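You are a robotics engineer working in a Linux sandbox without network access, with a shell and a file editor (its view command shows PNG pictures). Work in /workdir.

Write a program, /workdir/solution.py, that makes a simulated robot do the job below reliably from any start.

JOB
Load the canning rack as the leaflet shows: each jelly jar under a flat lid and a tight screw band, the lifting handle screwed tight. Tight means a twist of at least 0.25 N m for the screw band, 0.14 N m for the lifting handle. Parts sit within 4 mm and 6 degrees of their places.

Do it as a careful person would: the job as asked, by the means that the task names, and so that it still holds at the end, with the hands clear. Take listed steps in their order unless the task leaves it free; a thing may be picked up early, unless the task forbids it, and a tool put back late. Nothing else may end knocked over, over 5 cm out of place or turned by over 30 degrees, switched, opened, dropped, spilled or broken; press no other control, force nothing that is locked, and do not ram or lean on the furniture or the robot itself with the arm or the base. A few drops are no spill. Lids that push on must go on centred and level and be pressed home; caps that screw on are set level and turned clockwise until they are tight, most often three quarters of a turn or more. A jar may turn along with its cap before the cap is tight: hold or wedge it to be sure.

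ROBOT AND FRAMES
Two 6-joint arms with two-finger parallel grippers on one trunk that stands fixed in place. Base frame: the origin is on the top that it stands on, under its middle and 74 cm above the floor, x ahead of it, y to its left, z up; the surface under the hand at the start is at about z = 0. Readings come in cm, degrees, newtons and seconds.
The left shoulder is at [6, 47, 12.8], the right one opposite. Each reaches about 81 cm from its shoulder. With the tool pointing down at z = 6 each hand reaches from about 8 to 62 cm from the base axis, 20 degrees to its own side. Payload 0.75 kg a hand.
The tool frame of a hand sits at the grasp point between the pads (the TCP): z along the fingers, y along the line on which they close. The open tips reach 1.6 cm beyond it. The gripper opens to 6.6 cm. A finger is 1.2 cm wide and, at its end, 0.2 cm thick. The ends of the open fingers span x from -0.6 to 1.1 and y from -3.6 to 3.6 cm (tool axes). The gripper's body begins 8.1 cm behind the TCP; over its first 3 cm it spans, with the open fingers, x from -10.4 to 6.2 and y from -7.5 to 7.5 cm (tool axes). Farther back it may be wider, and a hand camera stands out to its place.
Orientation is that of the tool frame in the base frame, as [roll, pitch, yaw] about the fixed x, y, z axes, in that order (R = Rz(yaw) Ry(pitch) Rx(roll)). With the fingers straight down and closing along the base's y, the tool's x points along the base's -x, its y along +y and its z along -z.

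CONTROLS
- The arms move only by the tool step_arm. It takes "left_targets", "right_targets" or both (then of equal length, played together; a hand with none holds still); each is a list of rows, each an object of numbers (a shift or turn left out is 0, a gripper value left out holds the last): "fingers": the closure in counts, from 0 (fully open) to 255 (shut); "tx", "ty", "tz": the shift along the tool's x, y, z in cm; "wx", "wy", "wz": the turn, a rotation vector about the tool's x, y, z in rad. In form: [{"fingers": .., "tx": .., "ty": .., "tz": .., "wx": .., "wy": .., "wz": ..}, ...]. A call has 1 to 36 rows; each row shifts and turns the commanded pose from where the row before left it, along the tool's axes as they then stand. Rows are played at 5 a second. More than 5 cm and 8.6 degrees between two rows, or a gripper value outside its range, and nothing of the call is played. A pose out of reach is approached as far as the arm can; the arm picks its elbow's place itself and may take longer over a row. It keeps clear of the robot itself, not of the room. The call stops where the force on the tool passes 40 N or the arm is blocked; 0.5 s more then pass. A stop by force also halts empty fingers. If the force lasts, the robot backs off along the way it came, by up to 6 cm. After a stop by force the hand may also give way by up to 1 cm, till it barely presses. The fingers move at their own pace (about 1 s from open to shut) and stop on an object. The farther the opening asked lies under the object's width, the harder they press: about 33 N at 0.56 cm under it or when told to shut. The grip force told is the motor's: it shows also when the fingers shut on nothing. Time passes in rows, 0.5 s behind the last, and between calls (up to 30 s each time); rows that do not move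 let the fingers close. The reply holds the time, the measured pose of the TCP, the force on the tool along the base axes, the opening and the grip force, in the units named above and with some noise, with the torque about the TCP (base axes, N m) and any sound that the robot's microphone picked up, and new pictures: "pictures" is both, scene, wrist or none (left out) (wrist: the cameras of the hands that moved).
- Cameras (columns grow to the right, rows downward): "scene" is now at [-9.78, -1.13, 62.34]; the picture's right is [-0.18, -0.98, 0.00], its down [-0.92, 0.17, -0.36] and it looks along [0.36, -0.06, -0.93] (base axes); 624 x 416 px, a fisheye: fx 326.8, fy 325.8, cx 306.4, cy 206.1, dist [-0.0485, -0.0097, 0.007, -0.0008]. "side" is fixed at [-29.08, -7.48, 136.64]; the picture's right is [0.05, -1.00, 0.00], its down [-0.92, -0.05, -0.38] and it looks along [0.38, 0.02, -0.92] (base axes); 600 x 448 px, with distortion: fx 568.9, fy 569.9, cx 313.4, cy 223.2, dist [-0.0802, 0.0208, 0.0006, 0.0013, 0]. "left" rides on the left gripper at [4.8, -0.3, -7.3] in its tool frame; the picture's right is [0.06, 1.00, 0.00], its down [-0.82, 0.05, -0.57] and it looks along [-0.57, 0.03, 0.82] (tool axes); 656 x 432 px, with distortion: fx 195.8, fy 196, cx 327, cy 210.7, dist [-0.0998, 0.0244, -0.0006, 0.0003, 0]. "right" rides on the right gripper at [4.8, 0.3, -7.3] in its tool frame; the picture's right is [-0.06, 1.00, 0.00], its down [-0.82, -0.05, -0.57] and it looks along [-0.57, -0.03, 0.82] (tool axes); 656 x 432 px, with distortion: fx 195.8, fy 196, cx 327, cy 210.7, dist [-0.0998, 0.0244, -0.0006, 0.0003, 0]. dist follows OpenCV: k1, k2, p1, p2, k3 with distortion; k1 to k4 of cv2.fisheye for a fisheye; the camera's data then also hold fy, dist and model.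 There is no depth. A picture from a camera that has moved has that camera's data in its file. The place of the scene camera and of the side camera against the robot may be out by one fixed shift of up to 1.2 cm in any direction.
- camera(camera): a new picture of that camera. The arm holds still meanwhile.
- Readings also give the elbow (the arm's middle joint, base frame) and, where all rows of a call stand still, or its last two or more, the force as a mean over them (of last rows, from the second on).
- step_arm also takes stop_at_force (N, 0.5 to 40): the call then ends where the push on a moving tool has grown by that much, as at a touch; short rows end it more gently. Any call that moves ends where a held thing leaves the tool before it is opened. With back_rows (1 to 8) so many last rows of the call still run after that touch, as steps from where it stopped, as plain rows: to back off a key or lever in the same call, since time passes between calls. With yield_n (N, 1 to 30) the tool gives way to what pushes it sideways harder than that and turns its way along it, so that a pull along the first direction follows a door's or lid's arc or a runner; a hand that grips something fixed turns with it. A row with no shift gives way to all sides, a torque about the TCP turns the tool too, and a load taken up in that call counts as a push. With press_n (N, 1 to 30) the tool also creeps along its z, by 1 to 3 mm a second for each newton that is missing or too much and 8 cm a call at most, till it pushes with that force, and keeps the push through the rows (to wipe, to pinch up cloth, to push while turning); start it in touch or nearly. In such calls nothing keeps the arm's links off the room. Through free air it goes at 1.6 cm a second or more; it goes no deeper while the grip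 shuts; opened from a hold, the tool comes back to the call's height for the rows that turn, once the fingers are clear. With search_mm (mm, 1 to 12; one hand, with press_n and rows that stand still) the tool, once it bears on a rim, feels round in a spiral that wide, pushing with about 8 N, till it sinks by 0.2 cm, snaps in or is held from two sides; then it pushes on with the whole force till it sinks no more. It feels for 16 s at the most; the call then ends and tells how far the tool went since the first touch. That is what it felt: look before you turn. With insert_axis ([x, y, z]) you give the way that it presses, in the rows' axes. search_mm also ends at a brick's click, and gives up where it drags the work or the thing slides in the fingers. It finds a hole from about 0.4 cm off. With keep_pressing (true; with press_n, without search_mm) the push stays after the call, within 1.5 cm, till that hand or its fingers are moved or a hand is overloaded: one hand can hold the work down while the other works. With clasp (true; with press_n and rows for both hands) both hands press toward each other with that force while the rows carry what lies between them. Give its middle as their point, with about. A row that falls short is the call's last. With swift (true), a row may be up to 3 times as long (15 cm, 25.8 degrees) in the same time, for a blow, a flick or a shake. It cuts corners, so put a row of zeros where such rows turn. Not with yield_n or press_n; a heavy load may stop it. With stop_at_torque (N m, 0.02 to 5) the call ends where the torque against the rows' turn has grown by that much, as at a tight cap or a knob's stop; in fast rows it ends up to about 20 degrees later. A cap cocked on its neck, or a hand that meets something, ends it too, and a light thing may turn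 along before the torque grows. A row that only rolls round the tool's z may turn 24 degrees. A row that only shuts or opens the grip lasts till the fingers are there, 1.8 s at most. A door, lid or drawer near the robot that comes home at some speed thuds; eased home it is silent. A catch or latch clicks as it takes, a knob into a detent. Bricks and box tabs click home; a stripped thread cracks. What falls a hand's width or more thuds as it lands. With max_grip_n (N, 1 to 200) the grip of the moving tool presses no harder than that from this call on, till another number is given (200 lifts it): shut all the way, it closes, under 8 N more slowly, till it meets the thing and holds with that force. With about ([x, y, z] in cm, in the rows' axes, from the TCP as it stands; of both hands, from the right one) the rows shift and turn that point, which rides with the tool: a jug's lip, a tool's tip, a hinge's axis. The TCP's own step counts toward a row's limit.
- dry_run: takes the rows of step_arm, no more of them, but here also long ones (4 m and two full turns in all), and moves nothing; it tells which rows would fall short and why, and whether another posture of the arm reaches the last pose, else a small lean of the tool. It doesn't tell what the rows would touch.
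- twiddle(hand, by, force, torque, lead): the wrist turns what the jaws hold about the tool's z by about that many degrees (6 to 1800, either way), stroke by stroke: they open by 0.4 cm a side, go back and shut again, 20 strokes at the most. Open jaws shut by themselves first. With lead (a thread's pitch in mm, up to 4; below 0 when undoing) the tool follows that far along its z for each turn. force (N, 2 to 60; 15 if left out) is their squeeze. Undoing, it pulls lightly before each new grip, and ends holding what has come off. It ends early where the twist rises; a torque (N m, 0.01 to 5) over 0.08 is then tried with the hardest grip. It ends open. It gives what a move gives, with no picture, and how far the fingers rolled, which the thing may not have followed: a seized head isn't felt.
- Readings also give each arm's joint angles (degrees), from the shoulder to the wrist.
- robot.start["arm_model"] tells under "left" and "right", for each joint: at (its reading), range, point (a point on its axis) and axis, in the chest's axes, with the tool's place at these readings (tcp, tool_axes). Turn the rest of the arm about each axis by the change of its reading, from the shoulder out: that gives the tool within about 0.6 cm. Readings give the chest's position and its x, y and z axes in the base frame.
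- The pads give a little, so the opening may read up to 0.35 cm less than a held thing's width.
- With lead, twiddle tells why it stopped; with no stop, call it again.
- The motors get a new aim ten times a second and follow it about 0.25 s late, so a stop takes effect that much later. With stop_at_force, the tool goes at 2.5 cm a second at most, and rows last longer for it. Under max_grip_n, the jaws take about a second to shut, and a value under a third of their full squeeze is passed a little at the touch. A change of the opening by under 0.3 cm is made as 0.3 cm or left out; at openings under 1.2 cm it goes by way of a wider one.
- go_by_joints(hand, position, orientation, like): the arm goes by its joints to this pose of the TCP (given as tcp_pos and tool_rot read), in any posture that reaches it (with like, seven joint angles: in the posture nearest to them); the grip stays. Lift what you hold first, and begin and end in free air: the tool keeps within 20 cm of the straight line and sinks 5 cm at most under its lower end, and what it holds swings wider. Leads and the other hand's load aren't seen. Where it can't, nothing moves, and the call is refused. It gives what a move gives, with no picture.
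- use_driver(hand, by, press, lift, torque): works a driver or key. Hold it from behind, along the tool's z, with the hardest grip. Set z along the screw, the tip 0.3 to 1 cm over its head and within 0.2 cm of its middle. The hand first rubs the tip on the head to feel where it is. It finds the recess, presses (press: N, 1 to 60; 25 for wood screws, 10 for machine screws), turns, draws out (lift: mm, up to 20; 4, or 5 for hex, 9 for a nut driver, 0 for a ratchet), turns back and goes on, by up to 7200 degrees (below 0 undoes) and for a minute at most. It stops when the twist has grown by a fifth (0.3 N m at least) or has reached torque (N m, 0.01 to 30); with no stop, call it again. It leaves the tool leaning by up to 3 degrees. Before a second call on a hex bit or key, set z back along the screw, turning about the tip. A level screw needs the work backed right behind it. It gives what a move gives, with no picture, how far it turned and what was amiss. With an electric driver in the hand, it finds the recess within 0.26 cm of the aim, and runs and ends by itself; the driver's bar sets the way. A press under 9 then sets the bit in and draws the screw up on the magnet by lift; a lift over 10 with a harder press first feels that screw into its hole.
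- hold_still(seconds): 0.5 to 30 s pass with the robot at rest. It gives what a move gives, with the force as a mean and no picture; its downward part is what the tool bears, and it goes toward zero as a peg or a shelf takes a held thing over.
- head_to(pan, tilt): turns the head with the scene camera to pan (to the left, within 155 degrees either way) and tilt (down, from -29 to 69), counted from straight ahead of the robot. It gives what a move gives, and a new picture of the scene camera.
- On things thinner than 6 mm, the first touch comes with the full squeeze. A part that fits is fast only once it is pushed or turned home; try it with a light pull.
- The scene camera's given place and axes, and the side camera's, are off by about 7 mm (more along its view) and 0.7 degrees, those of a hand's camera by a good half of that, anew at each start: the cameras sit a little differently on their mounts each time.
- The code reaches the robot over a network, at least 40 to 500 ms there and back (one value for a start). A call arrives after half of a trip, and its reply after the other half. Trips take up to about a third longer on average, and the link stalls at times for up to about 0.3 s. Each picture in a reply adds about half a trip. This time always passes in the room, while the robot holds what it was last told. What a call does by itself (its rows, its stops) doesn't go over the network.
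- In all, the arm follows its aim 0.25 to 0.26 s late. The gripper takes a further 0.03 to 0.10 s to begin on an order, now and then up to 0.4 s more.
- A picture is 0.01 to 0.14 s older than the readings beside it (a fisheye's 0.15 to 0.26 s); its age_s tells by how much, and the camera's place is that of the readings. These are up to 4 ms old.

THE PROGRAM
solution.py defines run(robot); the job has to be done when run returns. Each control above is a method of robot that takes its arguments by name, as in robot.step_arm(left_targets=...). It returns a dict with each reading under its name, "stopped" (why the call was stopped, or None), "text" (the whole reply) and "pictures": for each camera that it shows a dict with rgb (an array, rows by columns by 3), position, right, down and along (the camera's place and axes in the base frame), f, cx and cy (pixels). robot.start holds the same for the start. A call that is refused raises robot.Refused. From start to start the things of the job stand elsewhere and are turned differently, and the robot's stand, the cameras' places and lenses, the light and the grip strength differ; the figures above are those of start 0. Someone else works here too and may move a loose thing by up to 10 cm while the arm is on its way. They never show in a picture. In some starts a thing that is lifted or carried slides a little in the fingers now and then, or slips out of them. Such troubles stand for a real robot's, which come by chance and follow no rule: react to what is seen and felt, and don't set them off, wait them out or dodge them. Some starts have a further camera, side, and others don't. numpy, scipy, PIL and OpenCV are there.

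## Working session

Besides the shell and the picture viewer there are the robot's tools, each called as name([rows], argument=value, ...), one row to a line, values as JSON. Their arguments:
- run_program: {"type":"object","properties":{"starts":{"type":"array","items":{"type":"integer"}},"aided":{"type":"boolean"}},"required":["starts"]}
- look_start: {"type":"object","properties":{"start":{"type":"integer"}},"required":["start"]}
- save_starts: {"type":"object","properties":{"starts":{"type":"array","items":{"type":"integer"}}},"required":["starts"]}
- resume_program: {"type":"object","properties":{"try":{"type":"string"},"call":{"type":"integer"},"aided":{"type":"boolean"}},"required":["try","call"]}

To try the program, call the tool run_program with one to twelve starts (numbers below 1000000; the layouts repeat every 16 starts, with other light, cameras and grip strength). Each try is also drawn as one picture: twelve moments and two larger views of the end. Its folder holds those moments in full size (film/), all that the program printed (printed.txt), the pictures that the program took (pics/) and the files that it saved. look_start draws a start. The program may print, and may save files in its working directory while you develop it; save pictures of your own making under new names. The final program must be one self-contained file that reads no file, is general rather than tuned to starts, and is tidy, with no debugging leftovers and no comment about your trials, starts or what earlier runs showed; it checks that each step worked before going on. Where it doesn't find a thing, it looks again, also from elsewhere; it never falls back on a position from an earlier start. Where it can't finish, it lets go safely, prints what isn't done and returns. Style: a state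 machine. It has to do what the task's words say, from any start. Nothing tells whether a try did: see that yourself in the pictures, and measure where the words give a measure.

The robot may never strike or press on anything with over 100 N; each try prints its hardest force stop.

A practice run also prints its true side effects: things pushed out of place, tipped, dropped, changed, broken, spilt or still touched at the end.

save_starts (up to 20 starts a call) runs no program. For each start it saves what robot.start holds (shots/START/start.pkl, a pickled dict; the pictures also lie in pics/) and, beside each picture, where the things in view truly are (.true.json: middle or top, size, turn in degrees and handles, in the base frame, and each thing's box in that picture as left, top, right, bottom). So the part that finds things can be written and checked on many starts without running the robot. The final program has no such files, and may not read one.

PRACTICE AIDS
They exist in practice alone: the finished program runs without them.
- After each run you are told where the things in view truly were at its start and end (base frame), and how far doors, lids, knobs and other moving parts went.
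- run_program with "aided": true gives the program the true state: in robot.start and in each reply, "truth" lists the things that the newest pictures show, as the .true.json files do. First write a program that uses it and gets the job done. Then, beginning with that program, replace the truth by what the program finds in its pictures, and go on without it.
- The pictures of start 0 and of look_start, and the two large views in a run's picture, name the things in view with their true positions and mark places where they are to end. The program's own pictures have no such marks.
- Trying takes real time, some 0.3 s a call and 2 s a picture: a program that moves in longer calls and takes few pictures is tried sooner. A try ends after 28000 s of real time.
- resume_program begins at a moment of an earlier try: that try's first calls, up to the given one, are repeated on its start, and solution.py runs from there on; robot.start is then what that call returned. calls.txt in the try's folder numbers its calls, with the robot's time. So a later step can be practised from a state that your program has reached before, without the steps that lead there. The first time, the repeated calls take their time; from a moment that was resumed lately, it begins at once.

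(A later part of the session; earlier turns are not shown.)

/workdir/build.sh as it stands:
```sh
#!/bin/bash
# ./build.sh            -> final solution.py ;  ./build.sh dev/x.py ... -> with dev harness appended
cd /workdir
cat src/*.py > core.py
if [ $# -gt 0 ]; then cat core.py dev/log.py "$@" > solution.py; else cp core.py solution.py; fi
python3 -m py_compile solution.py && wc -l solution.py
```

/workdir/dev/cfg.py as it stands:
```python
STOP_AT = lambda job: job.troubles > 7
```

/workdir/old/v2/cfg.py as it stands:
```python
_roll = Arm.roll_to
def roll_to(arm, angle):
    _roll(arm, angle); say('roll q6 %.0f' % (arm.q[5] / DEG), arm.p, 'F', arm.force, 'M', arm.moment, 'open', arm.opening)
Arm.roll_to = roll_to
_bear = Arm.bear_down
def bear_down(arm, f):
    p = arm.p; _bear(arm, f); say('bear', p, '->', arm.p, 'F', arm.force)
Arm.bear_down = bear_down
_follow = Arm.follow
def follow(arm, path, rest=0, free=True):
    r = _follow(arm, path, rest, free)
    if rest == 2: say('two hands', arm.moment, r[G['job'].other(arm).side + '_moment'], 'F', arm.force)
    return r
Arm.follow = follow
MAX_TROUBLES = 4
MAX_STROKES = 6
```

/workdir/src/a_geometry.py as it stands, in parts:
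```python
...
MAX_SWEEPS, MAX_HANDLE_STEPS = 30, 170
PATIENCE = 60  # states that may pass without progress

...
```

```bash
cd /workdir; sed -i 's/^PATIENCE = 60 /PATIENCE = 140 /' src/a_geometry.py; ./build.sh > /dev/null; (timeout 100 python3 -u dev/fake.py 15 16 0.02 0.25 -v > /tmp/v15.txt 2>&1 &); for s in 7 9 22 25; do timeout 100 python3 dev/fake.py $s $((s+1)) 0.02 0.25 | head -4; done; tail -20 /tmp/v15.txt | cut -c1-200
```

```text
7 L7 OK calls 1547 rows 8278 cpu 31 {'relay': 4, 'survey': 14, 'search': 2, 'recover': 10, 'examine': 22, 'fetch_anyhow': 8}
       4 lay_down: the handle has left the fingers
       3 put_in_rack: the jar has left the fingers
       2 dropped band by 9.3 axis [0. 0. 1.]
9 L9 OK calls 1618 rows 8197 cpu 34 {'relay': 9, 'survey': 11, 'search': 1, 'recover': 9, 'examine': 25, 'fetch_anyhow': 5}
       4 put_in_rack: the jar has left the fingers
       3 put_in_rack: the band has left the fingers
       2 dropped band by 1.0 axis [0. 0. 1.]
22 L6 OK calls 1588 rows 8608 cpu 33 {'relay': 4, 'survey': 14, 'search': 0, 'recover': 10, 'examine': 25, 'fetch_anyhow': 6}
       6 put_in_rack: the lid has left the fingers
       3 dropped lid by 1.7 axis [0. 0. 1.]
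       2 dropped lid by 1.3 axis [0. 0. 1.]
25 L9 OK calls 1457 rows 7536 cpu 29 {'relay': 7, 'survey': 10, 'search': 0, 'recover': 7, 'examine': 22, 'fetch_anyhow': 5}
       4 put_in_rack: the band has left the fingers
       3 dropped band by 1.1 axis [0. 0. 1.]
       1 dropped jar by 6.1 axis [0. 0. 1.]
754 inspect left ('band', array([33.38,  0.28,  6.26])) 3
756 tighten_band left ('band', array([24.21,  0.4 ,  6.26])) 0
799 inspect left ('band', array([24.21,  0.4 ,  6.26])) 0
801 tighten_band left ('band', array([24.21,  0.4 ,  6.26])) 2
845 inspect left ('band', array([24.21,  0.4 ,  6.26])) 2
847 tighten_band left ('band', array([24.16,  9.59,  6.26])) 1
890 inspect left ('band', array([24.16,  9.59,  6.26])) 1
892 examine left ('handle', array([30.66, 22.21,  1.5 ])) 4
904 fetch_anyhow left ('handle', array([31.09, 22.68,  1.5 ])) 4
920 lay_down left ('handle', array([31.09, 22.68,  1.5 ])) 4
939 fetch left ('handle', array([31., 29.,  0.])) 4
952 put_in_rack left ('handle', array([31., 29.,  0.])) 4
963 screw_handle left ('handle', array([31., 29.,  0.])) 4
1108 inspect left ('handle', array([31., 29.,  0.])) 4
1111 finish left ('handle', array([31., 29.,  0.])) 4
The rack is loaded.
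15 L15 OK calls 1112 rows 5515 cpu 20 {'relay': 4, 'survey': 5, 'search': 2, 'recover': 3, 'examine': 4, 'fetch_anyhow': 3}
       1 dropped jar by 2.0 axis [0. 0. 1.]
       1 dropped jar by 6.1 axis [-0.97 -0.22  0.  ]
       1 dropped band by 9.3 axis [-0.8  -0.61  0.  ]
```

```bash
cd /workdir; echo "STOP_AT = lambda job: job.troubles > 10" > dev/cfg.py; ./build.sh dev/harness.py dev/cfg.py; mkdir -p old/v5; cp src/*.py old/v5/
```

```text
2343 solution.py
```

run_program(starts=[111,113,114,115,103,104,105,106], aided=true)

```text
start 111: the program ran to its end; ended at 2163 s after 1201 calls; force stops 0; side effects: none; picture: runs/022_start111/film.png
truly, at the start (base frame, cm): canning rack middle [28.8, 5.0, 1.7], turned -90.0 degrees; homemade jelly jar middle [10.7, 1.9, 3.3], turned -19.0 degrees; flat lid middle [30.8, -12.7, 1.7], turned -91.0 degrees; homemade jelly jar middle [38.7, 22.2, 3.3], turned -56.0 degrees; flat lid middle [30.6, -20.7, 1.7], turned -91.0 degrees; homemade jelly jar middle [19.4, 21.1, 3.3], turned 4.0 degrees; flat lid middle [30.5, -28.7, 1.7], turned -91.0 degrees; homemade jelly jar middle [14.5, 30.0, 3.3], turned 67.0 degrees; flat lid middle [30.3, -36.7, 1.7], turned -91.0 degrees; screw band middle [6.9, -16.5, 0.7], turned 104.0 degrees; screw band middle [39.8, -11.9, 0.7], turned -132.0 degrees; screw band middle [9.6, -28.3, 0.7], turned 100.0 degrees; screw band middle [21.3, -38.8, 0.7], turned 32.0 degrees; lifting handle middle [34.5, 34.1, 1.5], turned 125.0 degrees; leaflet middle [57.3, 5.7, 13.3], turned -96.0 degrees; lid board middle [30.6, -24.7, 0.7], turned -91.0 degrees
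truly, at the end (base frame, cm): canning rack middle [28.9, 5.0, 1.7], turned -91.0 degrees; homemade jelly jar middle [33.4, 9.5, 4.0], turned 69.0 degrees; flat lid middle [24.3, 0.5, 7.3], turned -60.0 degrees; homemade jelly jar middle [33.5, 0.4, 4.0], turned -120.0 degrees; flat lid middle [33.5, 0.4, 7.3], turned 106.0 degrees; homemade jelly jar middle [24.4, 9.7, 4.0], turned -1.0 degrees; flat lid middle [33.4, 9.6, 7.3], turned 90.0 degrees; homemade jelly jar middle [24.3, 0.4, 4.0], turned -55.0 degrees; flat lid middle [24.3, 9.7, 7.3], turned 110.0 degrees; screw band middle [24.3, 0.4, 7.0], turned 112.0 degrees; screw band middle [24.4, 9.7, 7.0], turned 70.0 degrees; screw band middle [33.5, 0.4, 7.0], turned 81.0 degrees; screw band middle [33.4, 9.5, 7.0], turned 148.0 degrees; lifting handle middle [28.9, 5.0, 7.7], turned 55.0 degrees; lid board middle [30.6, -24.8, 0.7], turned -91.0 degrees
301       ! 301 stopped in row 4 (right hand): the held thing left the tool; the commanded pose is now the measured one {}
301 put_in_rack: the right hand was stopped: stopped in row 4 (right hand): the held thing left the tool; the commanded pose is now the measured one
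963       ! 963 stopped in row 4 (left hand): the held thing left the tool; the commanded pose is now the measured one {}
963 lay_down: the left hand was stopped: stopped in row 4 (left hand): the held thing left the tool; the commanded pose is now the measured one
1201 The rack is loaded.
1201 END calls 1201 time 2162.4 troubles 2

start 113: the program ran to its end; ended at 2262 s after 1299 calls; force stops 0; side effects: none; picture: runs/022_start113/film.png
truly, at the start (base frame, cm): canning rack middle [35.0, 10.7, 1.7], turned 93.0 degrees; homemade jelly jar middle [31.5, 31.8, 3.3], turned 176.0 degrees; flat lid middle [26.6, -6.2, 1.7], turned -83.0 degrees; homemade jelly jar middle [21.7, 33.0, 3.3], turned -121.0 degrees; flat lid middle [27.6, -14.1, 1.7], turned -83.0 degrees; homemade jelly jar middle [43.9, 45.4, 3.3], turned 57.0 degrees; flat lid middle [28.6, -22.0, 1.7], turned -83.0 degrees; homemade jelly jar middle [17.6, 15.1, 3.3], turned -122.0 degrees; flat lid middle [29.6, -30.0, 1.7], turned -83.0 degrees; screw band middle [14.6, 0.9, 0.7], turned 115.0 degrees; screw band middle [18.5, -15.8, 0.7], turned -13.0 degrees; screw band middle [41.9, -9.8, 0.7], turned 74.0 degrees; screw band middle [2.8, -24.6, 0.7], turned 47.0 degrees; lifting handle middle [16.8, 26.5, 1.5], turned -63.0 degrees; lid board middle [28.1, -18.1, 0.7], turned -83.0 degrees; leaflet middle [62.8, 6.2, 13.3], turned -103.0 degrees
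truly, at the end (base frame, cm): canning rack middle [35.0, 10.7, 1.7], turned 92.0 degrees; homemade jelly jar middle [30.7, 5.9, 4.0], turned 28.0 degrees; flat lid middle [39.7, 6.4, 7.3], turned -138.0 degrees; homemade jelly jar middle [30.1, 15.1, 4.0], turned 17.0 degrees; flat lid middle [30.7, 5.9, 7.3], turned -2.0 degrees; homemade jelly jar middle [39.7, 6.3, 4.0], turned 37.0 degrees; flat lid middle [30.0, 15.2, 7.3], turned -75.0 degrees; homemade jelly jar middle [39.4, 15.6, 4.0], turned -42.0 degrees; flat lid middle [39.4, 15.6, 7.3], turned 71.0 degrees; screw band middle [39.4, 15.6, 7.0], turned 151.0 degrees; screw band middle [30.7, 5.9, 7.0], turned 73.0 degrees; screw band middle [39.7, 6.3, 7.0], turned 61.0 degrees; screw band middle [30.1, 15.1, 7.0], turned 58.0 degrees; lifting handle middle [35.0, 10.7, 7.7], turned 159.0 degrees; lid board middle [28.1, -18.3, 0.7], turned -83.0 degrees
404       ! 404 stopped in row 6 (right hand): the held thing left the tool; the commanded pose is now the measured one {}
404 relay: the right hand was stopped: stopped in row 6 (right hand): the held thing left the tool; the commanded pose is now the measured one
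1299 The rack is loaded.
1299 END calls 1299 time 2261.8 troubles 1

start 114: the program ran to its end; ended at 2568 s after 1367 calls; force stops 0; side effects: none; picture: runs/022_start114/film.png
truly, at the start (base frame, cm): canning rack middle [31.6, -8.4, 1.7], turned -91.0 degrees; homemade jelly jar middle [24.5, 7.2, 3.3], turned -114.0 degrees; flat lid middle [30.0, -25.9, 1.7], turned -90.0 degrees; homemade jelly jar middle [4.0, 9.4, 3.3], turned -108.0 degrees; flat lid middle [30.1, -33.9, 1.7], turned -90.0 degrees; homemade jelly jar middle [23.4, 24.1, 3.3], turned -113.0 degrees; flat lid middle [30.1, -41.9, 1.7], turned -90.0 degrees; homemade jelly jar middle [10.3, 32.6, 3.3], turned 177.0 degrees; flat lid middle [30.1, -49.9, 1.7], turned -90.0 degrees; screw band middle [20.8, -24.3, 0.7], turned -79.0 degrees; screw band middle [3.3, -13.5, 0.7], turned -18.0 degrees; screw band middle [38.3, -57.9, 0.7], turned 81.0 degrees; screw band middle [21.6, -39.3, 0.7], turned -5.0 degrees; lifting handle middle [43.3, 17.4, 1.5], turned 82.0 degrees; lid board middle [30.1, -37.9, 0.7], turned -90.0 degrees; leaflet middle [59.1, -22.4, 13.3], turned -95.0 degrees
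truly, at the end (base frame, cm): canning rack middle [31.6, -8.4, 1.7], turned -91.0 degrees; homemade jelly jar middle [36.2, -3.8, 4.0], turned 131.0 degrees; flat lid middle [26.8, -12.8, 7.3], turned -111.0 degrees; homemade jelly jar middle [26.9, -12.9, 4.0], turned 63.0 degrees; flat lid middle [36.2, -3.8, 7.3], turned -168.0 degrees; homemade jelly jar middle [27.1, -4.5, 4.6], turned 81.0 degrees; flat lid middle [36.2, -13.0, 7.3], turned -93.0 degrees; homemade jelly jar middle [36.2, -13.1, 4.0], turned -49.0 degrees; flat lid middle [23.1, 4.8, 0.2], turned 105.0 degrees; screw band middle [20.8, -24.3, 0.7], turned -79.0 degrees; screw band middle [3.3, -13.5, 0.7], turned -18.0 degrees; screw band middle [38.3, -57.9, 0.7], turned 81.0 degrees; screw band middle [21.6, -39.3, 0.7], turned -5.0 degrees; lifting handle middle [43.3, 17.4, 1.5], turned 82.0 degrees; lid board middle [30.1, -37.9, 0.7], turned -90.0 degrees; leaflet middle [65.6, -23.4, 13.3], turned -83.0 degrees
38       ! 38 stopped in row 1 (left hand): the held thing left the tool; the commanded pose is now the measured one {}
38 put_in_rack: the left hand was stopped: stopped in row 1 (left hand): the held thing left the tool; the commanded pose is now the measured one
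251 relay: the jar has left the fingers
386 put_in_rack: the jar has left the fingers
783       ! 783 stopped in row 3 (right hand): the held thing left the tool; the commanded pose is now the measured one {}
783 fetch: the right hand was stopped: stopped in row 3 (right hand): the held thing left the tool; the commanded pose is now the measured one
817       ! 817 stopped in row 3 (right hand): the held thing left the tool; the commanded pose is now the measured one {}
817 fetch: the right hand was stopped: stopped in row 3 (right hand): the held thing left the tool; the commanded pose is now the measured one
1016       ! 1016 stopped in row 3 (right hand): the held thing left the tool; the commanded pose is now the measured one {}
1016 fetch: the right hand was stopped: stopped in row 3 (right hand): the held thing left the tool; the commanded pose is now the measured one
1315 fetch: the fingers did not get the lid
1352       ! 1352 stopped in row 1 (right hand): the held thing left the tool; the commanded pose is now the measured one {}
1352 put_in_rack: the right hand was stopped: stopped in row 1 (right hand): the held thing left the tool; the commanded pose is now the measured one
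1367 Not done: lids: 1 not in place, 0 not tight.
1367 Not done: bands: 4 not in place, 4 not tight.
1367 Not done: handles: 1 not in place, 1 not tight.
1367 END calls 1367 time 2567.6 troubles 8

start 115: the program ran to its end; ended at 1642 s after 1046 calls; force stops 0; side effects: none; picture: runs/022_start115/film.png
truly, at the start (base frame, cm): canning rack middle [30.6, 1.9, 1.7], turned -78.0 degrees; homemade jelly jar middle [12.2, 15.8, 3.3], turned 10.0 degrees; flat lid middle [28.2, -15.5, 1.7], turned -88.0 degrees; homemade jelly jar middle [19.4, 37.9, 3.3], turned 17.0 degrees; flat lid middle [28.5, -23.5, 1.7], turned -88.0 degrees; homemade jelly jar middle [21.7, 20.5, 3.3], turned -50.0 degrees; flat lid middle [28.7, -31.5, 1.7], turned -88.0 degrees; homemade jelly jar middle [39.1, 28.8, 3.3], turned 115.0 degrees; flat lid middle [28.9, -39.5, 1.7], turned -88.0 degrees; screw band middle [10.6, -0.9, 0.7], turned -11.0 degrees; screw band middle [43.1, -31.0, 0.7], turned -29.0 degrees; screw band middle [16.8, -33.7, 0.7], turned -102.0 degrees; screw band middle [17.7, -18.0, 0.7], turned 162.0 degrees; lifting handle middle [14.3, 30.5, 1.5], turned 174.0 degrees; lid board middle [28.6, -27.5, 0.7], turned -88.0 degrees; leaflet middle [60.9, 4.0, 13.3], turned -99.0 degrees
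truly, at the end (base frame, cm): canning rack middle [30.6, 1.9, 1.7], turned -78.0 degrees; homemade jelly jar middle [34.1, 7.4, 4.0], turned 135.0 degrees; flat lid middle [25.1, 5.4, 7.3], turned 134.0 degrees; homemade jelly jar middle [36.1, -1.6, 4.0], turned -125.0 degrees; flat lid middle [36.0, -1.6, 7.3], turned -156.0 degrees; homemade jelly jar middle [25.1, 5.5, 4.0], turned 76.0 degrees; flat lid middle [27.1, -3.6, 7.3], turned 35.0 degrees; homemade jelly jar middle [27.1, -3.5, 4.0], turned -147.0 degrees; flat lid middle [34.2, 7.4, 7.3], turned 121.0 degrees; screw band middle [34.1, 7.4, 7.0], turned -15.0 degrees; screw band middle [36.1, -1.6, 7.0], turned 8.0 degrees; screw band middle [25.1, 5.5, 7.0], turned -92.0 degrees; screw band middle [27.1, -3.5, 7.0], turned 171.0 degrees; lifting handle middle [30.6, 1.9, 7.7], turned -173.0 degrees; lid board middle [28.6, -27.5, 0.7], turned -88.0 degrees
1046 The rack is loaded.
1046 END calls 1046 time 1641.9 troubles 0

start 103: the program ran to its end; ended at 1872 s after 1124 calls; force stops 0; side effects: none; picture: runs/022_start103/film.png
truly, at the start (base frame, cm): canning rack middle [28.8, 0.0, 1.7], turned -90.0 degrees; homemade jelly jar middle [23.5, 18.5, 3.3], turned 86.0 degrees; flat lid middle [30.6, -19.2, 1.7], turned -89.0 degrees; homemade jelly jar middle [29.0, 42.3, 3.3], turned -153.0 degrees; flat lid middle [30.8, -27.2, 1.7], turned -89.0 degrees; homemade jelly jar middle [39.4, 18.2, 3.3], turned -94.0 degrees; flat lid middle [30.9, -35.2, 1.7], turned -89.0 degrees; homemade jelly jar middle [51.4, 23.7, 3.3], turned -120.0 degrees; flat lid middle [31.0, -43.2, 1.7], turned -89.0 degrees; screw band middle [21.3, -17.6, 0.7], turned -85.0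 degrees; screw band middle [19.2, -25.8, 0.7], turned 82.0 degrees; screw band middle [6.0, -28.0, 0.7], turned 103.0 degrees; screw band middle [4.6, -11.8, 0.7], turned 123.0 degrees; lifting handle middle [30.5, 26.0, 1.5], turned 164.0 degrees; lid board middle [30.8, -31.2, 0.7], turned -89.0 degrees; leaflet middle [58.8, -10.9, 13.3], turned -80.0 degrees
truly, at the end (base frame, cm): canning rack middle [28.8, -0.1, 1.7], turned -90.0 degrees; homemade jelly jar middle [33.4, 4.4, 4.0], turned -160.0 degrees; flat lid middle [24.2, 4.6, 7.3], turned 5.0 degrees; homemade jelly jar middle [33.5, -4.7, 4.0], turned 63.0 degrees; flat lid middle [24.2, -4.7, 7.3], turned 39.0 degrees; homemade jelly jar middle [24.2, -4.6, 4.0], turned 82.0 degrees; flat lid middle [33.5, -4.6, 7.3], turned 137.0 degrees; homemade jelly jar middle [24.2, 4.5, 4.0], turned -83.0 degrees; flat lid middle [33.4, 4.4, 7.3], turned -39.0 degrees; screw band middle [24.2, 4.5, 7.0], turned -51.0 degrees; screw band middle [33.5, -4.7, 7.0], turned 92.0 degrees; screw band middle [33.4, 4.4, 7.0], turned 4.0 degrees; screw band middle [24.2, -4.6, 7.0], turned -120.0 degrees; lifting handle middle [28.8, -0.1, 7.7], turned 169.0 degrees; lid board middle [30.8, -31.2, 0.7], turned -89.0 degrees
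220       ! 220 stopped in row 6 (right hand): the held thing left the tool; the commanded pose is now the measured one {}
220 put_in_rack: the right hand was stopped: stopped in row 6 (right hand): the held thing left the tool; the commanded pose is now the measured one
1124 The rack is loaded.
1124 END calls 1124 time 1872.0 troubles 1

start 104: the program ran to its end; ended at 957 s after 506 calls; force stops 0; side effects: none; picture: runs/022_start104/film.png
truly, at the start (base frame, cm): canning rack middle [28.8, 10.0, 1.7], turned -90.0 degrees; homemade jelly jar middle [40.0, 37.1, 3.3], turned 69.0 degrees; flat lid middle [28.3, -6.1, 1.7], turned -83.0 degrees; homemade jelly jar middle [29.9, 39.0, 3.3], turned 82.0 degrees; flat lid middle [29.4, -14.0, 1.7], turned -83.0 degrees; homemade jelly jar middle [30.2, 28.2, 3.3], turned -153.0 degrees; flat lid middle [30.4, -21.9, 1.7], turned -83.0 degrees; homemade jelly jar middle [20.0, 52.3, 3.3], turned -74.0 degrees; flat lid middle [31.4, -29.9, 1.7], turned -83.0 degrees; screw band middle [13.6, 20.5, 0.7], turned -161.0 degrees; screw band middle [42.5, -29.9, 0.7], turned 91.0 degrees; screw band middle [33.6, -39.8, 0.7], turned 156.0 degrees; screw band middle [14.0, -21.7, 0.7], turned -56.0 degrees; lifting handle middle [36.8, 50.3, 1.5], turned -109.0 degrees; lid board middle [29.9, -18.0, 0.7], turned -83.0 degrees; leaflet middle [56.5, 8.8, 13.3], turned -91.0 degrees
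truly, at the end (base frame, cm): canning rack middle [28.9, 10.0, 1.7], turned -90.0 degrees; homemade jelly jar middle [24.3, 5.3, 4.0], turned -80.0 degrees; flat lid middle [24.4, 14.5, 7.3], turned -25.0 degrees; homemade jelly jar middle [24.4, 14.5, 4.0], turned 79.0 degrees; flat lid middle [33.5, 14.5, 7.3], turned 173.0 degrees; homemade jelly jar middle [33.5, 14.5, 4.0], turned -45.0 degrees; flat lid middle [15.9, -5.3, 0.2], turned -57.0 degrees; homemade jelly jar middle [33.5, 5.2, 4.0], turned -139.0 degrees; screw band middle [13.6, 20.5, 0.7], turned -161.0 degrees; screw band middle [42.5, -29.9, 0.7], turned 91.0 degrees; screw band middle [33.6, -39.8, 0.7], turned 156.0 degrees; screw band middle [14.0, -21.7, 0.7], turned -56.0 degrees; lifting handle middle [36.8, 50.3, 1.5], turned -109.0 degrees; lid board middle [29.8, -17.9, 0.7], turned -83.0 degrees; leaflet middle [56.5, 8.8, 13.3], turned -91.0 degrees

    ~~~~~~~~^^
  File "solution.py", line 1591, in step
    self.state = self.state()
                 ~~~~~~~~~~^^
  File "solution.py", line 1964, in fetch
    before, thing = thing, self.spot_again(arm, thing)
                           ~~~~~~~~~~~~~~~^^^^^^^^^^^^
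  File "solution.py", line 2302, in new
    r = old(*a, **k); after(dict(r=r, who=who, calls=G['robot'].n - n, before=before), *a, **k); return r
  File "solution.py", line 1728, in spot_again
    seen = self.room.refresh(arm.look(), thing.middle)
  File "solution.py", line 1387, in refresh
    located = [(locate(view, guess), guess in known) for guess in self.guesses + known]
                ~~~~~~^^^^^^^^^^^^^
  File "solution.py", line 839, in locate
    return measure(view, thing, spread=2.0)
  File "solution.py", line 2302, in new
    r = old(*a, **k); after(dict(r=r, who=who, calls=G['robot'].n - n, before=before), *a, **k); return r
  File "solution.py", line 829, in measure
    return confirmed(view, shifted(view, thing, spread, free_height))
                           ~~~~~~~^^^^^^^^^^^^^^^^^^^^^^^^^^^^^^^^^^
  File "solution.py", line 2302, in new
    r = old(*a, **k); after(dict(r=r, who=who, calls=G['robot'].n - n, before=before), *a, **k); return r
  File "solution.py", line 824, in shifted
    return fit_outline([view], thing, freedoms)
  File "solution.py", line 781, in fit_outline
    for outline in (Outline(view, thing) for view in views):
                   ^^^^^^^^^^^^^^^^^^^^^^^^^^^^^^^^^^^^^^^^
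  File "solution.py", line 781, in <genexpr>
    for outline in (Outline(view, thing) for view in views):
                    ~~~~~~~^^^^^^^^^^^^^
  File "solution.py", line 745, in __init__
    self.uv, self.shown = view.project(self.points), view.in_sight(self.points)
                                                     ~~~~~~~~~~~~~^^^^^^^^^^^^^
  File "solution.py", line 254, in in_sight
    clear, rays = self.sees(self.project(points)), self.p - points
                  ~~~~~~~~~^^^^^^^^^^^^^^^^^^^^^^
  File "solution.py", line 250, in sees
    return self.sample(self.blind, uv, outside=1) < 0.05
           ~~~~~~~~~~~^^^^^^^^^^^^^^^^^^^^^^^^^^^
  File "solution.py", line 245, in sample
    values = cv2.remap(image, grid[..., 0], grid[..., 1], cv2.INTER_LINEAR,
                       borderMode=cv2.BORDER_CONSTANT, borderValue=outside)
cv2.error: OpenCV(4.12.0) /io/opencv/modules/imgproc/src/imgwarp.cpp:1703: error: (-215:Assertion failed) !_map1.empty() in function 'remap'

start 105: the program ran to its end; ended at 1525 s after 977 calls; force stops 0; side effects: none; picture: runs/022_start105/film.png
truly, at the start (base frame, cm): canning rack middle [27.4, 10.6, 1.7], turned -87.0 degrees; homemade jelly jar middle [35.8, 29.4, 3.3], turned -27.0 degrees; flat lid middle [35.8, -8.4, 1.7], turned -69.0 degrees; homemade jelly jar middle [23.9, 42.8, 3.3], turned 51.0 degrees; flat lid middle [38.6, -15.9, 1.7], turned -69.0 degrees; homemade jelly jar middle [19.9, 56.4, 3.3], turned 96.0 degrees; flat lid middle [41.5, -23.4, 1.7], turned -69.0 degrees; homemade jelly jar middle [19.0, 31.8, 3.3], turned 58.0 degrees; flat lid middle [44.3, -30.8, 1.7], turned -69.0 degrees; screw band middle [14.3, -7.3, 0.7], turned 55.0 degrees; screw band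 middle [22.9, -32.3, 0.7], turned -48.0 degrees; screw band middle [24.8, -18.3, 0.7], turned -78.0 degrees; screw band middle [11.8, -22.1, 0.7], turned 41.0 degrees; lifting handle middle [43.5, 41.6, 1.5], turned -130.0 degrees; lid board middle [40.0, -19.6, 0.7], turned -69.0 degrees; leaflet middle [62.6, 9.3, 13.3], turned -81.0 degrees
truly, at the end (base frame, cm): canning rack middle [27.6, 10.6, 1.7], turned -88.0 degrees; homemade jelly jar middle [22.9, 15.0, 4.0], turned 92.0 degrees; flat lid middle [32.4, 6.1, 7.3], turned 132.0 degrees; homemade jelly jar middle [23.3, 5.8, 4.0], turned -93.0 degrees; flat lid middle [22.9, 14.9, 7.3], turned -87.0 degrees; homemade jelly jar middle [32.4, 6.1, 4.0], turned 33.0 degrees; flat lid middle [23.4, 5.8, 7.3], turned 106.0 degrees; homemade jelly jar middle [32.0, 15.2, 4.0], turned 162.0 degrees; flat lid middle [32.1, 15.3, 7.3], turned -39.0 degrees; screw band middle [32.0, 15.2, 7.0], turned 98.0 degrees; screw band middle [22.9, 15.0, 7.0], turned 16.0 degrees; screw band middle [32.4, 6.1, 7.0], turned -27.0 degrees; screw band middle [23.3, 5.8, 7.0], turned 62.0 degrees; lifting handle middle [27.6, 10.6, 7.7], turned 43.0 degrees; lid board middle [40.0, -19.6, 0.7], turned -69.0 degrees
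977 The rack is loaded.
977 END calls 977 time 1525.4 troubles 0

start 106: the program ran to its end; ended at 2581 s after 1288 calls; force stops 0; side effects: none; picture: runs/022_start106/film.png
truly, at the start (base frame, cm): canning rack middle [31.9, 11.1, 1.7], turned -91.0 degrees; homemade jelly jar middle [12.6, 1.5, 3.3], turned 72.0 degrees; flat lid middle [31.1, -6.7, 1.7], turned -73.0 degrees; homemade jelly jar middle [28.0, 31.0, 3.3], turned -89.0 degrees; flat lid middle [33.4, -14.4, 1.7], turned -73.0 degrees; homemade jelly jar middle [27.9, 46.2, 3.3], turned 48.0 degrees; flat lid middle [35.8, -22.0, 1.7], turned -73.0 degrees; homemade jelly jar middle [24.0, 59.3, 3.3], turned -161.0 degrees; flat lid middle [38.1, -29.7, 1.7], turned -73.0 degrees; screw band middle [4.7, -23.6, 0.7], turned 51.0 degrees; screw band middle [20.8, -9.0, 0.7], turned 155.0 degrees; screw band middle [14.0, -22.9, 0.7], turned -99.0 degrees; screw band middle [22.3, -31.0, 0.7], turned -177.0 degrees; lifting handle middle [13.9, 9.7, 1.5], turned -177.0 degrees; lid board middle [34.6, -18.2, 0.7], turned -73.0 degrees; leaflet middle [63.4, 10.6, 13.3], turned -70.0 degrees
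truly, at the end (base frame, cm): canning rack middle [31.9, 11.1, 1.7], turned -91.0 degrees; homemade jelly jar middle [36.6, 15.6, 4.0], turned -125.0 degrees; flat lid middle [36.4, 6.5, 7.3], turned -157.0 degrees; homemade jelly jar middle [27.4, 15.9, 4.0], turned -44.0 degrees; flat lid middle [27.2, 6.6, 7.3], turned 105.0 degrees; homemade jelly jar middle [27.3, 6.6, 4.0], turned -88.0 degrees; flat lid middle [27.4, 15.9, 7.3], turned -2.0 degrees; homemade jelly jar middle [36.4, 6.5, 4.0], turned 159.0 degrees; flat lid middle [36.7, 15.6, 7.3], turned 52.0 degrees; screw band middle [36.6, 15.6, 7.0], turned 69.0 degrees; screw band middle [36.4, 6.5, 7.0], turned -29.0 degrees; screw band middle [27.3, 6.6, 7.0], turned -40.0 degrees; screw band middle [27.4, 15.9, 7.0], turned -107.0 degrees; lifting handle middle [31.9, 11.1, 7.7], turned -87.0 degrees; lid board middle [34.6, -18.2, 0.7], turned -73.0 degrees
615 put_in_rack: the band does not come down
1028 put_in_rack: the handle does not come down
1052 put_in_rack: the handle does not come down
1119 put_in_rack: the handle does not come down
1288 The rack is loaded.
1288 END calls 1288 time 2581.2 troubles 4
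```

```bash
cd /workdir; ls runs/022_start114 | head -30; grep -v "settle\|rack True\|survey " runs/022_start114/verbose.txt | cut -c1-210 | head -150
```

```text
calls.txt
film
film.png
log.pkl
pics
printed.txt
solution.py
state_0.pkl
state_1000.pkl
state_1001.pkl
state_1016.pkl
state_102.pkl
state_1023.pkl
state_1024.pkl
state_1036.pkl
state_1037.pkl
state_1048.pkl
state_1066.pkl
state_1068.pkl
state_1080.pkl
state_1083.pkl
state_1095.pkl
state_1114.pkl
state_1128.pkl
state_1140.pkl
state_1152.pkl
state_116.pkl
state_1163.pkl
state_1166.pkl
state_1178.pkl
3 t=4 calibrate None None None
22 t=45 fetch left jar 1
    24 spot [23.25 24.25  0.  ] -> jar [23.35 23.94  0.  ] 1.00 err [-0.05 -0.16  0.  ] tilt 0.0/0.0
    26 spot [23.35 23.94  0.  ] -> jar [23.39 23.94  0.  ] 1.00 err [-0.01 -0.16  0.  ] tilt 0.0/0.0
    33 creep left 0.06 [23.56 23.73  5.3 ] miss [0.07 0.09 0.06] F [ 1.9 -0.4  5.6] calls 7
    35 grip left 5.46 33.3 moved [-0.02 -0.04 -0.01] M [0.25 0.05 0.02]
36 t=64 put_in_rack left jar 1
      ! 38 stopped in row 1 (left hand): the held thing left the tool; the commanded pose is now the measured one {}
put_in_rack: the left hand was stopped: stopped in row 1 (left hand): the held thing left the tool; the commanded pose is now the measured one
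38 t=67 recover left jar 1
45 t=77 search left jar 1
    57 anyhow jar [21.75 30.    3.3 ] 6 ['jar [24.09 28.11  2.83] 0.88 err [ 0.01 -0.17 -0.08] tilt 91.9/90.0 axis [-0.87  0.49 -0.03]']
57 t=103 fetch_anyhow left jar 1
    57 any grip jar [24.09 28.11  2.8 ] 0.88 err [ 0.01 -0.17  0.  ] tilt 90.0/90.0 [-0.87  0.49  0.  ] ('left', array([20.08, 30.17,  3.45]), 'along', array([ 0.39,  0.06, -0.92]), 'across', array([-0.47, -0.8
    62 shifted [24.09 28.11  2.8 ] -> jar [23.97 28.21  2.8 ] 0.83 err [-0.11 -0.06  0.  ] tilt 90.0/90.0
    71 creep left 0.05 [19.96 30.27  3.45] miss [0.05 0.02 0.08] F [ 0.6 -1.3  7.2] calls 8
    73 grip left 5.48 32.4 moved [ 0.04 -0.03  0.03] M [-0.15 -0.19 -0.01]
74 t=128 lay_down left jar 1
    74 laying [4.   0.   2.12] [-0.95 -0.   -0.31] (0, array([-0.95,  0.  , -0.31]), np.float64(4.465875301713726)) (array([31., 40.,  0.]), np.float64(-120.62099210702219))
    84 creep left 0.61 [31.39 40.65  3.97] miss [ 0.04 -0.07  0.61] F [-11.   -3.7  16.4] calls 6
90 t=160 examine left jar 1
    102 anyhow jar [31.  40.   3.3] 6 ['jar [30.89 39.58  0.07] 1.00 err [ 0.11 -0.28  0.07] tilt 0.8/0.0 axis [0.01 0.01 1.  ]']
102 t=186 fetch left jar 1
    104 spot [30.91 39.62  0.  ] -> jar [30.93 39.66  0.  ] 1.00 err [ 0.13 -0.24  0.  ] tilt 0.0/0.0
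    106 spot [30.93 39.66  0.  ] -> jar [30.93 39.72  0.  ] 1.00 err [ 0.13 -0.18  0.  ] tilt 0.0/0.0
    113 creep left -0.14 [31.19 39.65  5.3 ] miss [-0.02  0.02 -0.14] F [ 2.1 -0.2  6.4] calls 6
    115 grip left 5.48 32.5 moved [ 0.   -0.01  0.  ] M [ 0.12 -0.13 -0.02]
116 t=210 put_in_rack left jar 1
    119 held shift [0. 0. 0.] axis [-0. -0. -1.] err [-0.13 -0.12 -0.12] tilt 0.5/0.0
    121 held shift [0. 0. 0.] axis [-0. -0. -1.] err [-0.1  -0.07 -0.09] tilt 0.4/1.0
    132 creep left 0.11 [27.12 -3.65  5.76] miss [-0.1   0.03  0.11] F [ 4.  -8.2  2.6] calls 5
135 t=239 inspect left jar 1
    139 measure jar [26.92 -3.85  0.7 ] -> jar [26.82 -3.88  0.7 ] 0.99 err [-0.18 -0.18  0.  ] tilt 0.0/0.0
139 t=251 examine right jar 3
    152 anyhow jar [24.    7.25  3.3 ] 6 ['jar [24.43  7.08 -0.05] 1.00 err [-0.06 -0.12 -0.05] tilt 0.2/0.0 axis [0. 0. 1.]']
152 t=282 fetch left jar 0
    154 spot [24.44  7.08  0.  ] -> jar [24.46  7.14  0.  ] 1.00 err [-0.04 -0.06  0.  ] tilt 0.0/0.0
    156 spot [24.46  7.14  0.  ] -> jar [24.47  7.14  0.  ] 1.00 err [-0.03 -0.06  0.  ] tilt 0.0/0.0
    163 creep left -0.01 [24.59  6.89  5.3 ] miss [ 0.03  0.04 -0.01] F [ 0.4 -1.3  5.3] calls 7
    165 grip left 5.44 32.3 moved [ 0.   -0.05  0.02] M [ 0.28  0.2  -0.03]
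166 t=307 relay left jar 0
    169 held shift [0. 0. 0.] axis [ 0.01  0.   -1.  ] err [-0.15  0.07 -0.03] tilt 0.4/1.0
    178 creep left 0.08 [15.04  0.78  5.19] miss [-0.01 -0.08  0.08] F [ 0.  -7.5 10.8] calls 3
181 t=326 examine left jar 3
    194 anyhow jar [15.   1.   3.3] 6 ['jar [14.92  0.69 -0.14] 1.00 err [-0.14 -0.09 -0.14] tilt 0.8/0.0 axis [0.01 0.01 1.  ]']
195 t=363 fetch right jar 0
    197 spot [14.96  0.71  0.  ] -> jar [15.04  0.63  0.  ] 1.00 err [-0.06 -0.17  0.  ] tilt 0.0/0.0
    199 spot [15.04  0.63  0.  ] -> jar [15.02  0.6   0.  ] 1.00 err [-0.08 -0.2   0.  ] tilt 0.0/0.0
    208 creep left 0.08 [15.07  0.87  5.3 ] miss [-0.01 -0.06  0.08] F [-0.2  1.9  4.6] calls 5
    210 grip right 5.48 32.9 moved [-0.    0.   -0.01] M [ 0.08 -0.02 -0.02]
211 t=384 put_in_rack right jar 0
    214 held shift [0. 0. 0.] axis [ 0.  0. -1.] err [-0.2  -0.12  0.01] tilt 0.4/1.0
    216 held shift [0. 0. 0.] axis [ 0.  0. -1.] err [-0.22 -0.11  0.02] tilt 0.2/0.0
    225 creep left 0.10 [36.21 -4.07  5.94] miss [0.04 0.08 0.1 ] F [4.7 4.8 8.8] calls 7
228 t=407 inspect right jar 0
    230 measure jar [36.07 -4.02  0.7 ] -> jar [36.04 -3.92  0.7 ] 0.99 err [-0.16 -0.22  0.  ] tilt 0.0/0.0
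230 t=409 examine right jar 2
    235 anyhow jar [3.25 9.5  3.3 ] 2 ['jar [ 3.72  9.34 -0.15] 0.98 err [-0.21 -0.01 -0.15] tilt 1.5/0.0 axis [0.02 0.01 1.  ]']
235 t=426 fetch left jar 2
    237 spot [3.79 9.39 0.  ] -> jar [3.85 9.48 0.  ] 1.00 err [-0.15  0.08  0.  ] tilt 0.0/0.0
    239 spot [3.85 9.48 0.  ] -> jar [3.86 9.49 0.  ] 1.00 err [-0.14  0.09  0.  ] tilt 0.0/0.0
    245 creep left 0.01 [3.92 9.23 5.3 ] miss [ 0.01 -0.01  0.01] F [ 0.3 -0.4  5.1] calls 6
    247 grip left 5.48 32.4 moved [ 0.02 -0.04  0.02] M [ 0.09 -0.04 -0.01]
248 t=449 relay left jar 2
relay: the jar has left the fingers
251 t=454 recover left jar 2
259 t=466 examine left jar 2
    271 anyhow jar [15.25  7.25  3.3 ] 6 ['jar [15.83  7.03 -0.13] 1.00 err [-0.15 -0.05 -0.13] tilt 0.4/0.0 axis [0. 0. 1.]']
272 t=504 fetch right jar 2
    274 spot [15.85  7.05  0.  ] -> None
274 t=510 examine right jar 2
    279 anyhow jar [9.92 2.48 3.3 ] 2 ['jar [ 9.6   2.24 -0.16] 1.00 err [-0.31 -0.22 -0.18] tilt 5.4/0.0 axis [0.06 0.07 1.  ]']
280 t=538 fetch right jar 2
    282 spot [9.79 2.48 0.  ] -> jar [9.95 2.49 0.  ] 1.00 err [-0.15 -0.21  0.  ] tilt 0.0/0.0
    284 spot [9.95 2.49 0.  ] -> jar [9.93 2.48 0.  ] 1.00 err [-0.17 -0.22  0.  ] tilt 0.0/0.0
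    291 creep left -0.08 [10.09  2.7   5.3 ] miss [ 0.01  0.08 -0.08] F [0.2 1.3 4.9] calls 6
    293 grip right 5.5 33.1 moved [-0.01 -0.01  0.02] M [0.29 0.04 0.01]
294 t=557 put_in_rack right jar 2
    297 held shift [ 0.   0.  -0.2] axis [ 0. -0. -1.] err [-0.15 -0.07  0.11] tilt 1.1/1.0
    299 held shift [0. 0. 0.] axis [ 0. -0. -1.] err [-0.17 -0.08  0.12] tilt 0.1/0.0
    311 creep left 0.27 [ 26.58 -13.11   5.57] miss [-0.03  0.05  0.27] F [-5.5 -8.3 14.3] calls 9
314 t=586 inspect right jar 2
    316 measure jar [ 26.75 -12.98   0.7 ] -> jar [ 26.73 -12.93   0.7 ] 0.97 err [-0.17 -0.13  0.  ] tilt 0.0/0.0
316 t=588 examine right jar 3
    330 anyhow jar [ 9.5  33.25  3.3 ] 6 ['jar [10.09 32.66 -0.08] 1.00 err [ 0.01  0.02 -0.09] tilt 0.8/0.0 axis [ 0.01 -0.01  1.  ]']
330 t=620 fetch left jar 3
    332 spot [10.11 32.62  0.  ] -> jar [10.15 32.52  0.  ] 1.00 err [ 0.05 -0.08  0.  ] tilt 0.0/0.0
    334 spot [10.15 32.52  0.  ] -> jar [10.13 32.52  0.  ] 1.00 err [ 0.03 -0.08  0.  ] tilt 0.0/0.0
    341 creep left -0.07 [10.32 32.34  5.3 ] miss [-0.03 -0.02 -0.07] F [1.1 1.8 8.5] calls 7
    343 grip left 5.46 33.0 moved [-0.01 -0.02  0.01] M [ 0.27  0.08 -0.04]
344 t=647 relay left jar 3
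    347 held shift [0. 0. 0.] axis [ 0.  0. -1.] err [-0.03 -0.03 -0.1 ] tilt 0.7/1.0
    352 creep left 0.01 [16.06  6.76  5.13] miss [-0.06 -0.01  0.01] F [-3.7 14.9 -0.4] calls 2
355 t=662 examine left jar 3
    368 anyhow jar [16.   7.   3.3] 6 ['jar [15.83  6.93 -0.14] 1.00 err [-0.16 -0.14 -0.14] tilt 0.5/0.0 axis [0.01 0.01 1.  ]']
369 t=699 fetch right jar 3
    371 spot [15.84  6.96  0.  ] -> jar [15.85  6.88  0.  ] 1.00 err [-0.15 -0.22  0.  ] tilt 0.0/0.0
    373 spot [15.85  6.88  0.  ] -> jar [15.86  6.85  0.  ] 1.00 err [-0.14 -0.25  0.  ] tilt 0.0/0.0
    380 creep left -0.29 [15.91  7.11  5.3 ] miss [ 0.02 -0.01 -0.29] F [ 0.1 -1.4  4.1] calls 4
    382 grip right 5.48 32.9 moved [ 0.01 -0.    0.11] M [0.31 0.   0.03]
383 t=718 put_in_rack right jar 3
put_in_rack: the jar has left the fingers
386 t=725 recover right jar 3
393 t=737 search right jar 3
    402 anyhow jar [ 47.75 -19.5    3.3 ] 4 ['jar [ 45.23 -16.14   2.6 ] 0.88 err [-0.15 -0.22 -0.2 ] tilt 90.0/90.0 axis [ 0.49 -0.87 -0.  ]']
402 t=756 fetch_anyhow right jar 3
    402 any grip jar [ 45.23 -16.14   2.8 ] 0.88 err [-0.15 -0.22  0.  ] tilt 90.0/90.0 [ 0.49 -0.87  0.  ] ('right', array([ 47.58, -20.33,   3.58]), 'along', array([-0.4 ,  0.71, -0.59]), 'across', array([ 0.
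    408 shifted [ 45.23 -16.14   2.8 ] -> jar [ 45.25 -16.3    2.8 ] 0.93 err [-0.13 -0.38  0.  ] tilt 90.0/90.0 BIG
    417 creep left 0.02 [ 47.61 -20.49   3.58] miss [-0.08 -0.21 -0.16] F [-3.4 -1.5  3.6] calls 8
    419 grip right 5.4 32.9 moved [0.01 0.01 0.02] M [ 0.14  0.04 -0.1 ]
420 t=790 lay_down right jar 3
    420 laying [2.26 0.   4.43] [-0.58 -0.   -0.81] (0, array([-0.58,  0.  , -0.81]), np.float64(4.921600156314166)) (array([ 41., -45.,   0.]), np.float64(18.286804600119222))
    433 creep left 0.56 [ 40.3  -45.23   4.42] miss [0.18 0.09 0.56] F [-1.2  1.6 10.6] calls 7
437 t=820 examine right jar 3
    449 anyhow jar [ 41.  -45.    3.3] 6 ['jar [ 41.78 -44.39  -0.1 ] 1.00 err [-0.21 -0.01 -0.1 ] tilt 0.4/0.0 axis [ 0.   -0.01  1.  ]']
449 t=843 fetch right jar 3
    451 spot [ 41.79 -44.41   0.  ] -> jar [ 41.73 -44.49   0.  ] 1.00 err [-0.27 -0.09  0.  ] tilt 0.0/0.0
    453 spot [ 41.73 -44.49   0.  ] -> jar [ 41.71 -44.47   0.  ] 1.00 err [-0.29 -0.07  0.  ] tilt 0.0/0.0
    459 creep left 0.03 [ 41.98 -44.45   5.3 ] miss [-0.03  0.03  0.03] F [-0.2  0.3  4.8] calls 6
    461 grip right 5.48 33.2 moved [ 0.02 -0.03 -0.  ] M [ 0.13  0.38 -0.01]
462 t=868 put_in_rack right jar 3
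    465 held shift [0. 0. 0.] axis [ 0.  0. -1.] err [-0.27 -0.11  0.01] tilt 0.9/1.0
    467 held shift [0. 0. 0.] axis [ 0.  0. -1.] err [-0.19 -0.06  0.02] tilt 0.5/1.0
    480 creep left 0.11 [ 36.07 -13.29   5.91] miss [ 0.02 -0.02  0.11] F [-8.7 -9.4  6.3] calls 8
483 t=897 inspect right jar 3
    485 measure jar [ 35.9  -13.15   0.7 ] -> jar [ 35.91 -13.18   0.7 ] 1.00 err [-0.19 -0.08  0.  ] tilt 0.0/0.0
485 t=900 fetch right lid 1
    487 spot [ 29.5 -26.    1.5] -> lid [ 29.84 -25.91   1.5 ] 0.96 err [-0.16 -0.01  0.03] tilt 0.0/0.0
    489 spot [ 29.84 -25.91   1.5 ] -> lid [ 29.83 -25.95   1.5 ] 0.98 err [-0.17 -0.05  0.03] tilt 0.0/0.0
    492 creep left -0.01 [ 29.92 -25.69   2.92] miss [ 0.07 -0.02 -0.01] F [1.7 0.4 5.6] calls 3
    494 grip right 4.85 10.1 moved [ 0.07 -0.02  0.04] M [ 0.13 -0.2   0.02]
495 t=918 put_in_rack right lid 1
    498 held shift [0. 0. 0.] axis [ 0. -0. -1.] err [-0.16 -0.09 -0.07] tilt 0.3/1.0
    498 measure jar [26.82 -3.85  0.7 ] -> jar [26.58 -3.66  0.7 ] 0.70 err [-0.72  0.84 -0.6 ] tilt 0.0/61.0 BIG
    507 creep left -0.09 [26.36 -3.47  8.6 ] miss [-0.01 -0.01 -0.09] F [1.4 6.  9. ] calls 3
510 t=939 inspect right lid 1
    513 measure lid [26.92 -3.84  7.1 ] -> lid [26.9  -4.02  7.1 ] 0.77 err [ 4.5  -8.12  7.12] tilt 0.0/0.0 BIG
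513 t=943 examine right lid 0
    525 anyhow lid [26.9  -4.02  7.32] 6 ['lid [22.2   3.99  0.04] 0.96 err [-0.2  -0.1   0.06] tilt 3.8/0.0 axis [0.02 0.06 1.  ]']
527 t=975 fetch right lid 2
    529 spot [22.25  4.25  0.  ] -> lid [22.23  3.91  0.  ] 0.97 err [-0.17 -0.19  0.02] tilt 0.0/0.0
    531 spot [22.23  3.91  0.  ] -> lid [22.26  3.86  0.  ] 0.96 err [-0.14 -0.24  0.02] tilt 0.0/0.0
    536 creep left -0.02 [22.44  3.66  1.42] miss [-0.03 -0.01 -0.02] F [ 2.3  3.2 11.3] calls 3
    538 grip right 4.83 9.8 moved [ 0.04  0.05 -0.01] M [-0.24  0.24  0.  ]
539 t=995 put_in_rack right lid 2
    542 held shift [0. 0. 0.] axis [-0.  0. -1.] err [-0.15 -0.1  -0.26] tilt 1.0/1.0
    542 measure jar [ 26.77 -12.93   0.7 ] -> jar [ 26.78 -12.91   0.7 ] 1.00 err [-0.12 -0.11  0.  ] tilt 0.0/0.0
    546 creep left 0.07 [ 26.59 -13.09   8.6 ] miss [-0.   -0.02  0.07] F [0.  0.2 8.2] calls 2
549 t=1014 inspect right lid 2
    551 measure lid [ 26.78 -12.98   7.1 ] -> lid [ 26.68 -12.88   7.1 ] 0.95 err [-0.12 -0.08  0.02] tilt 0.0/0.0
```

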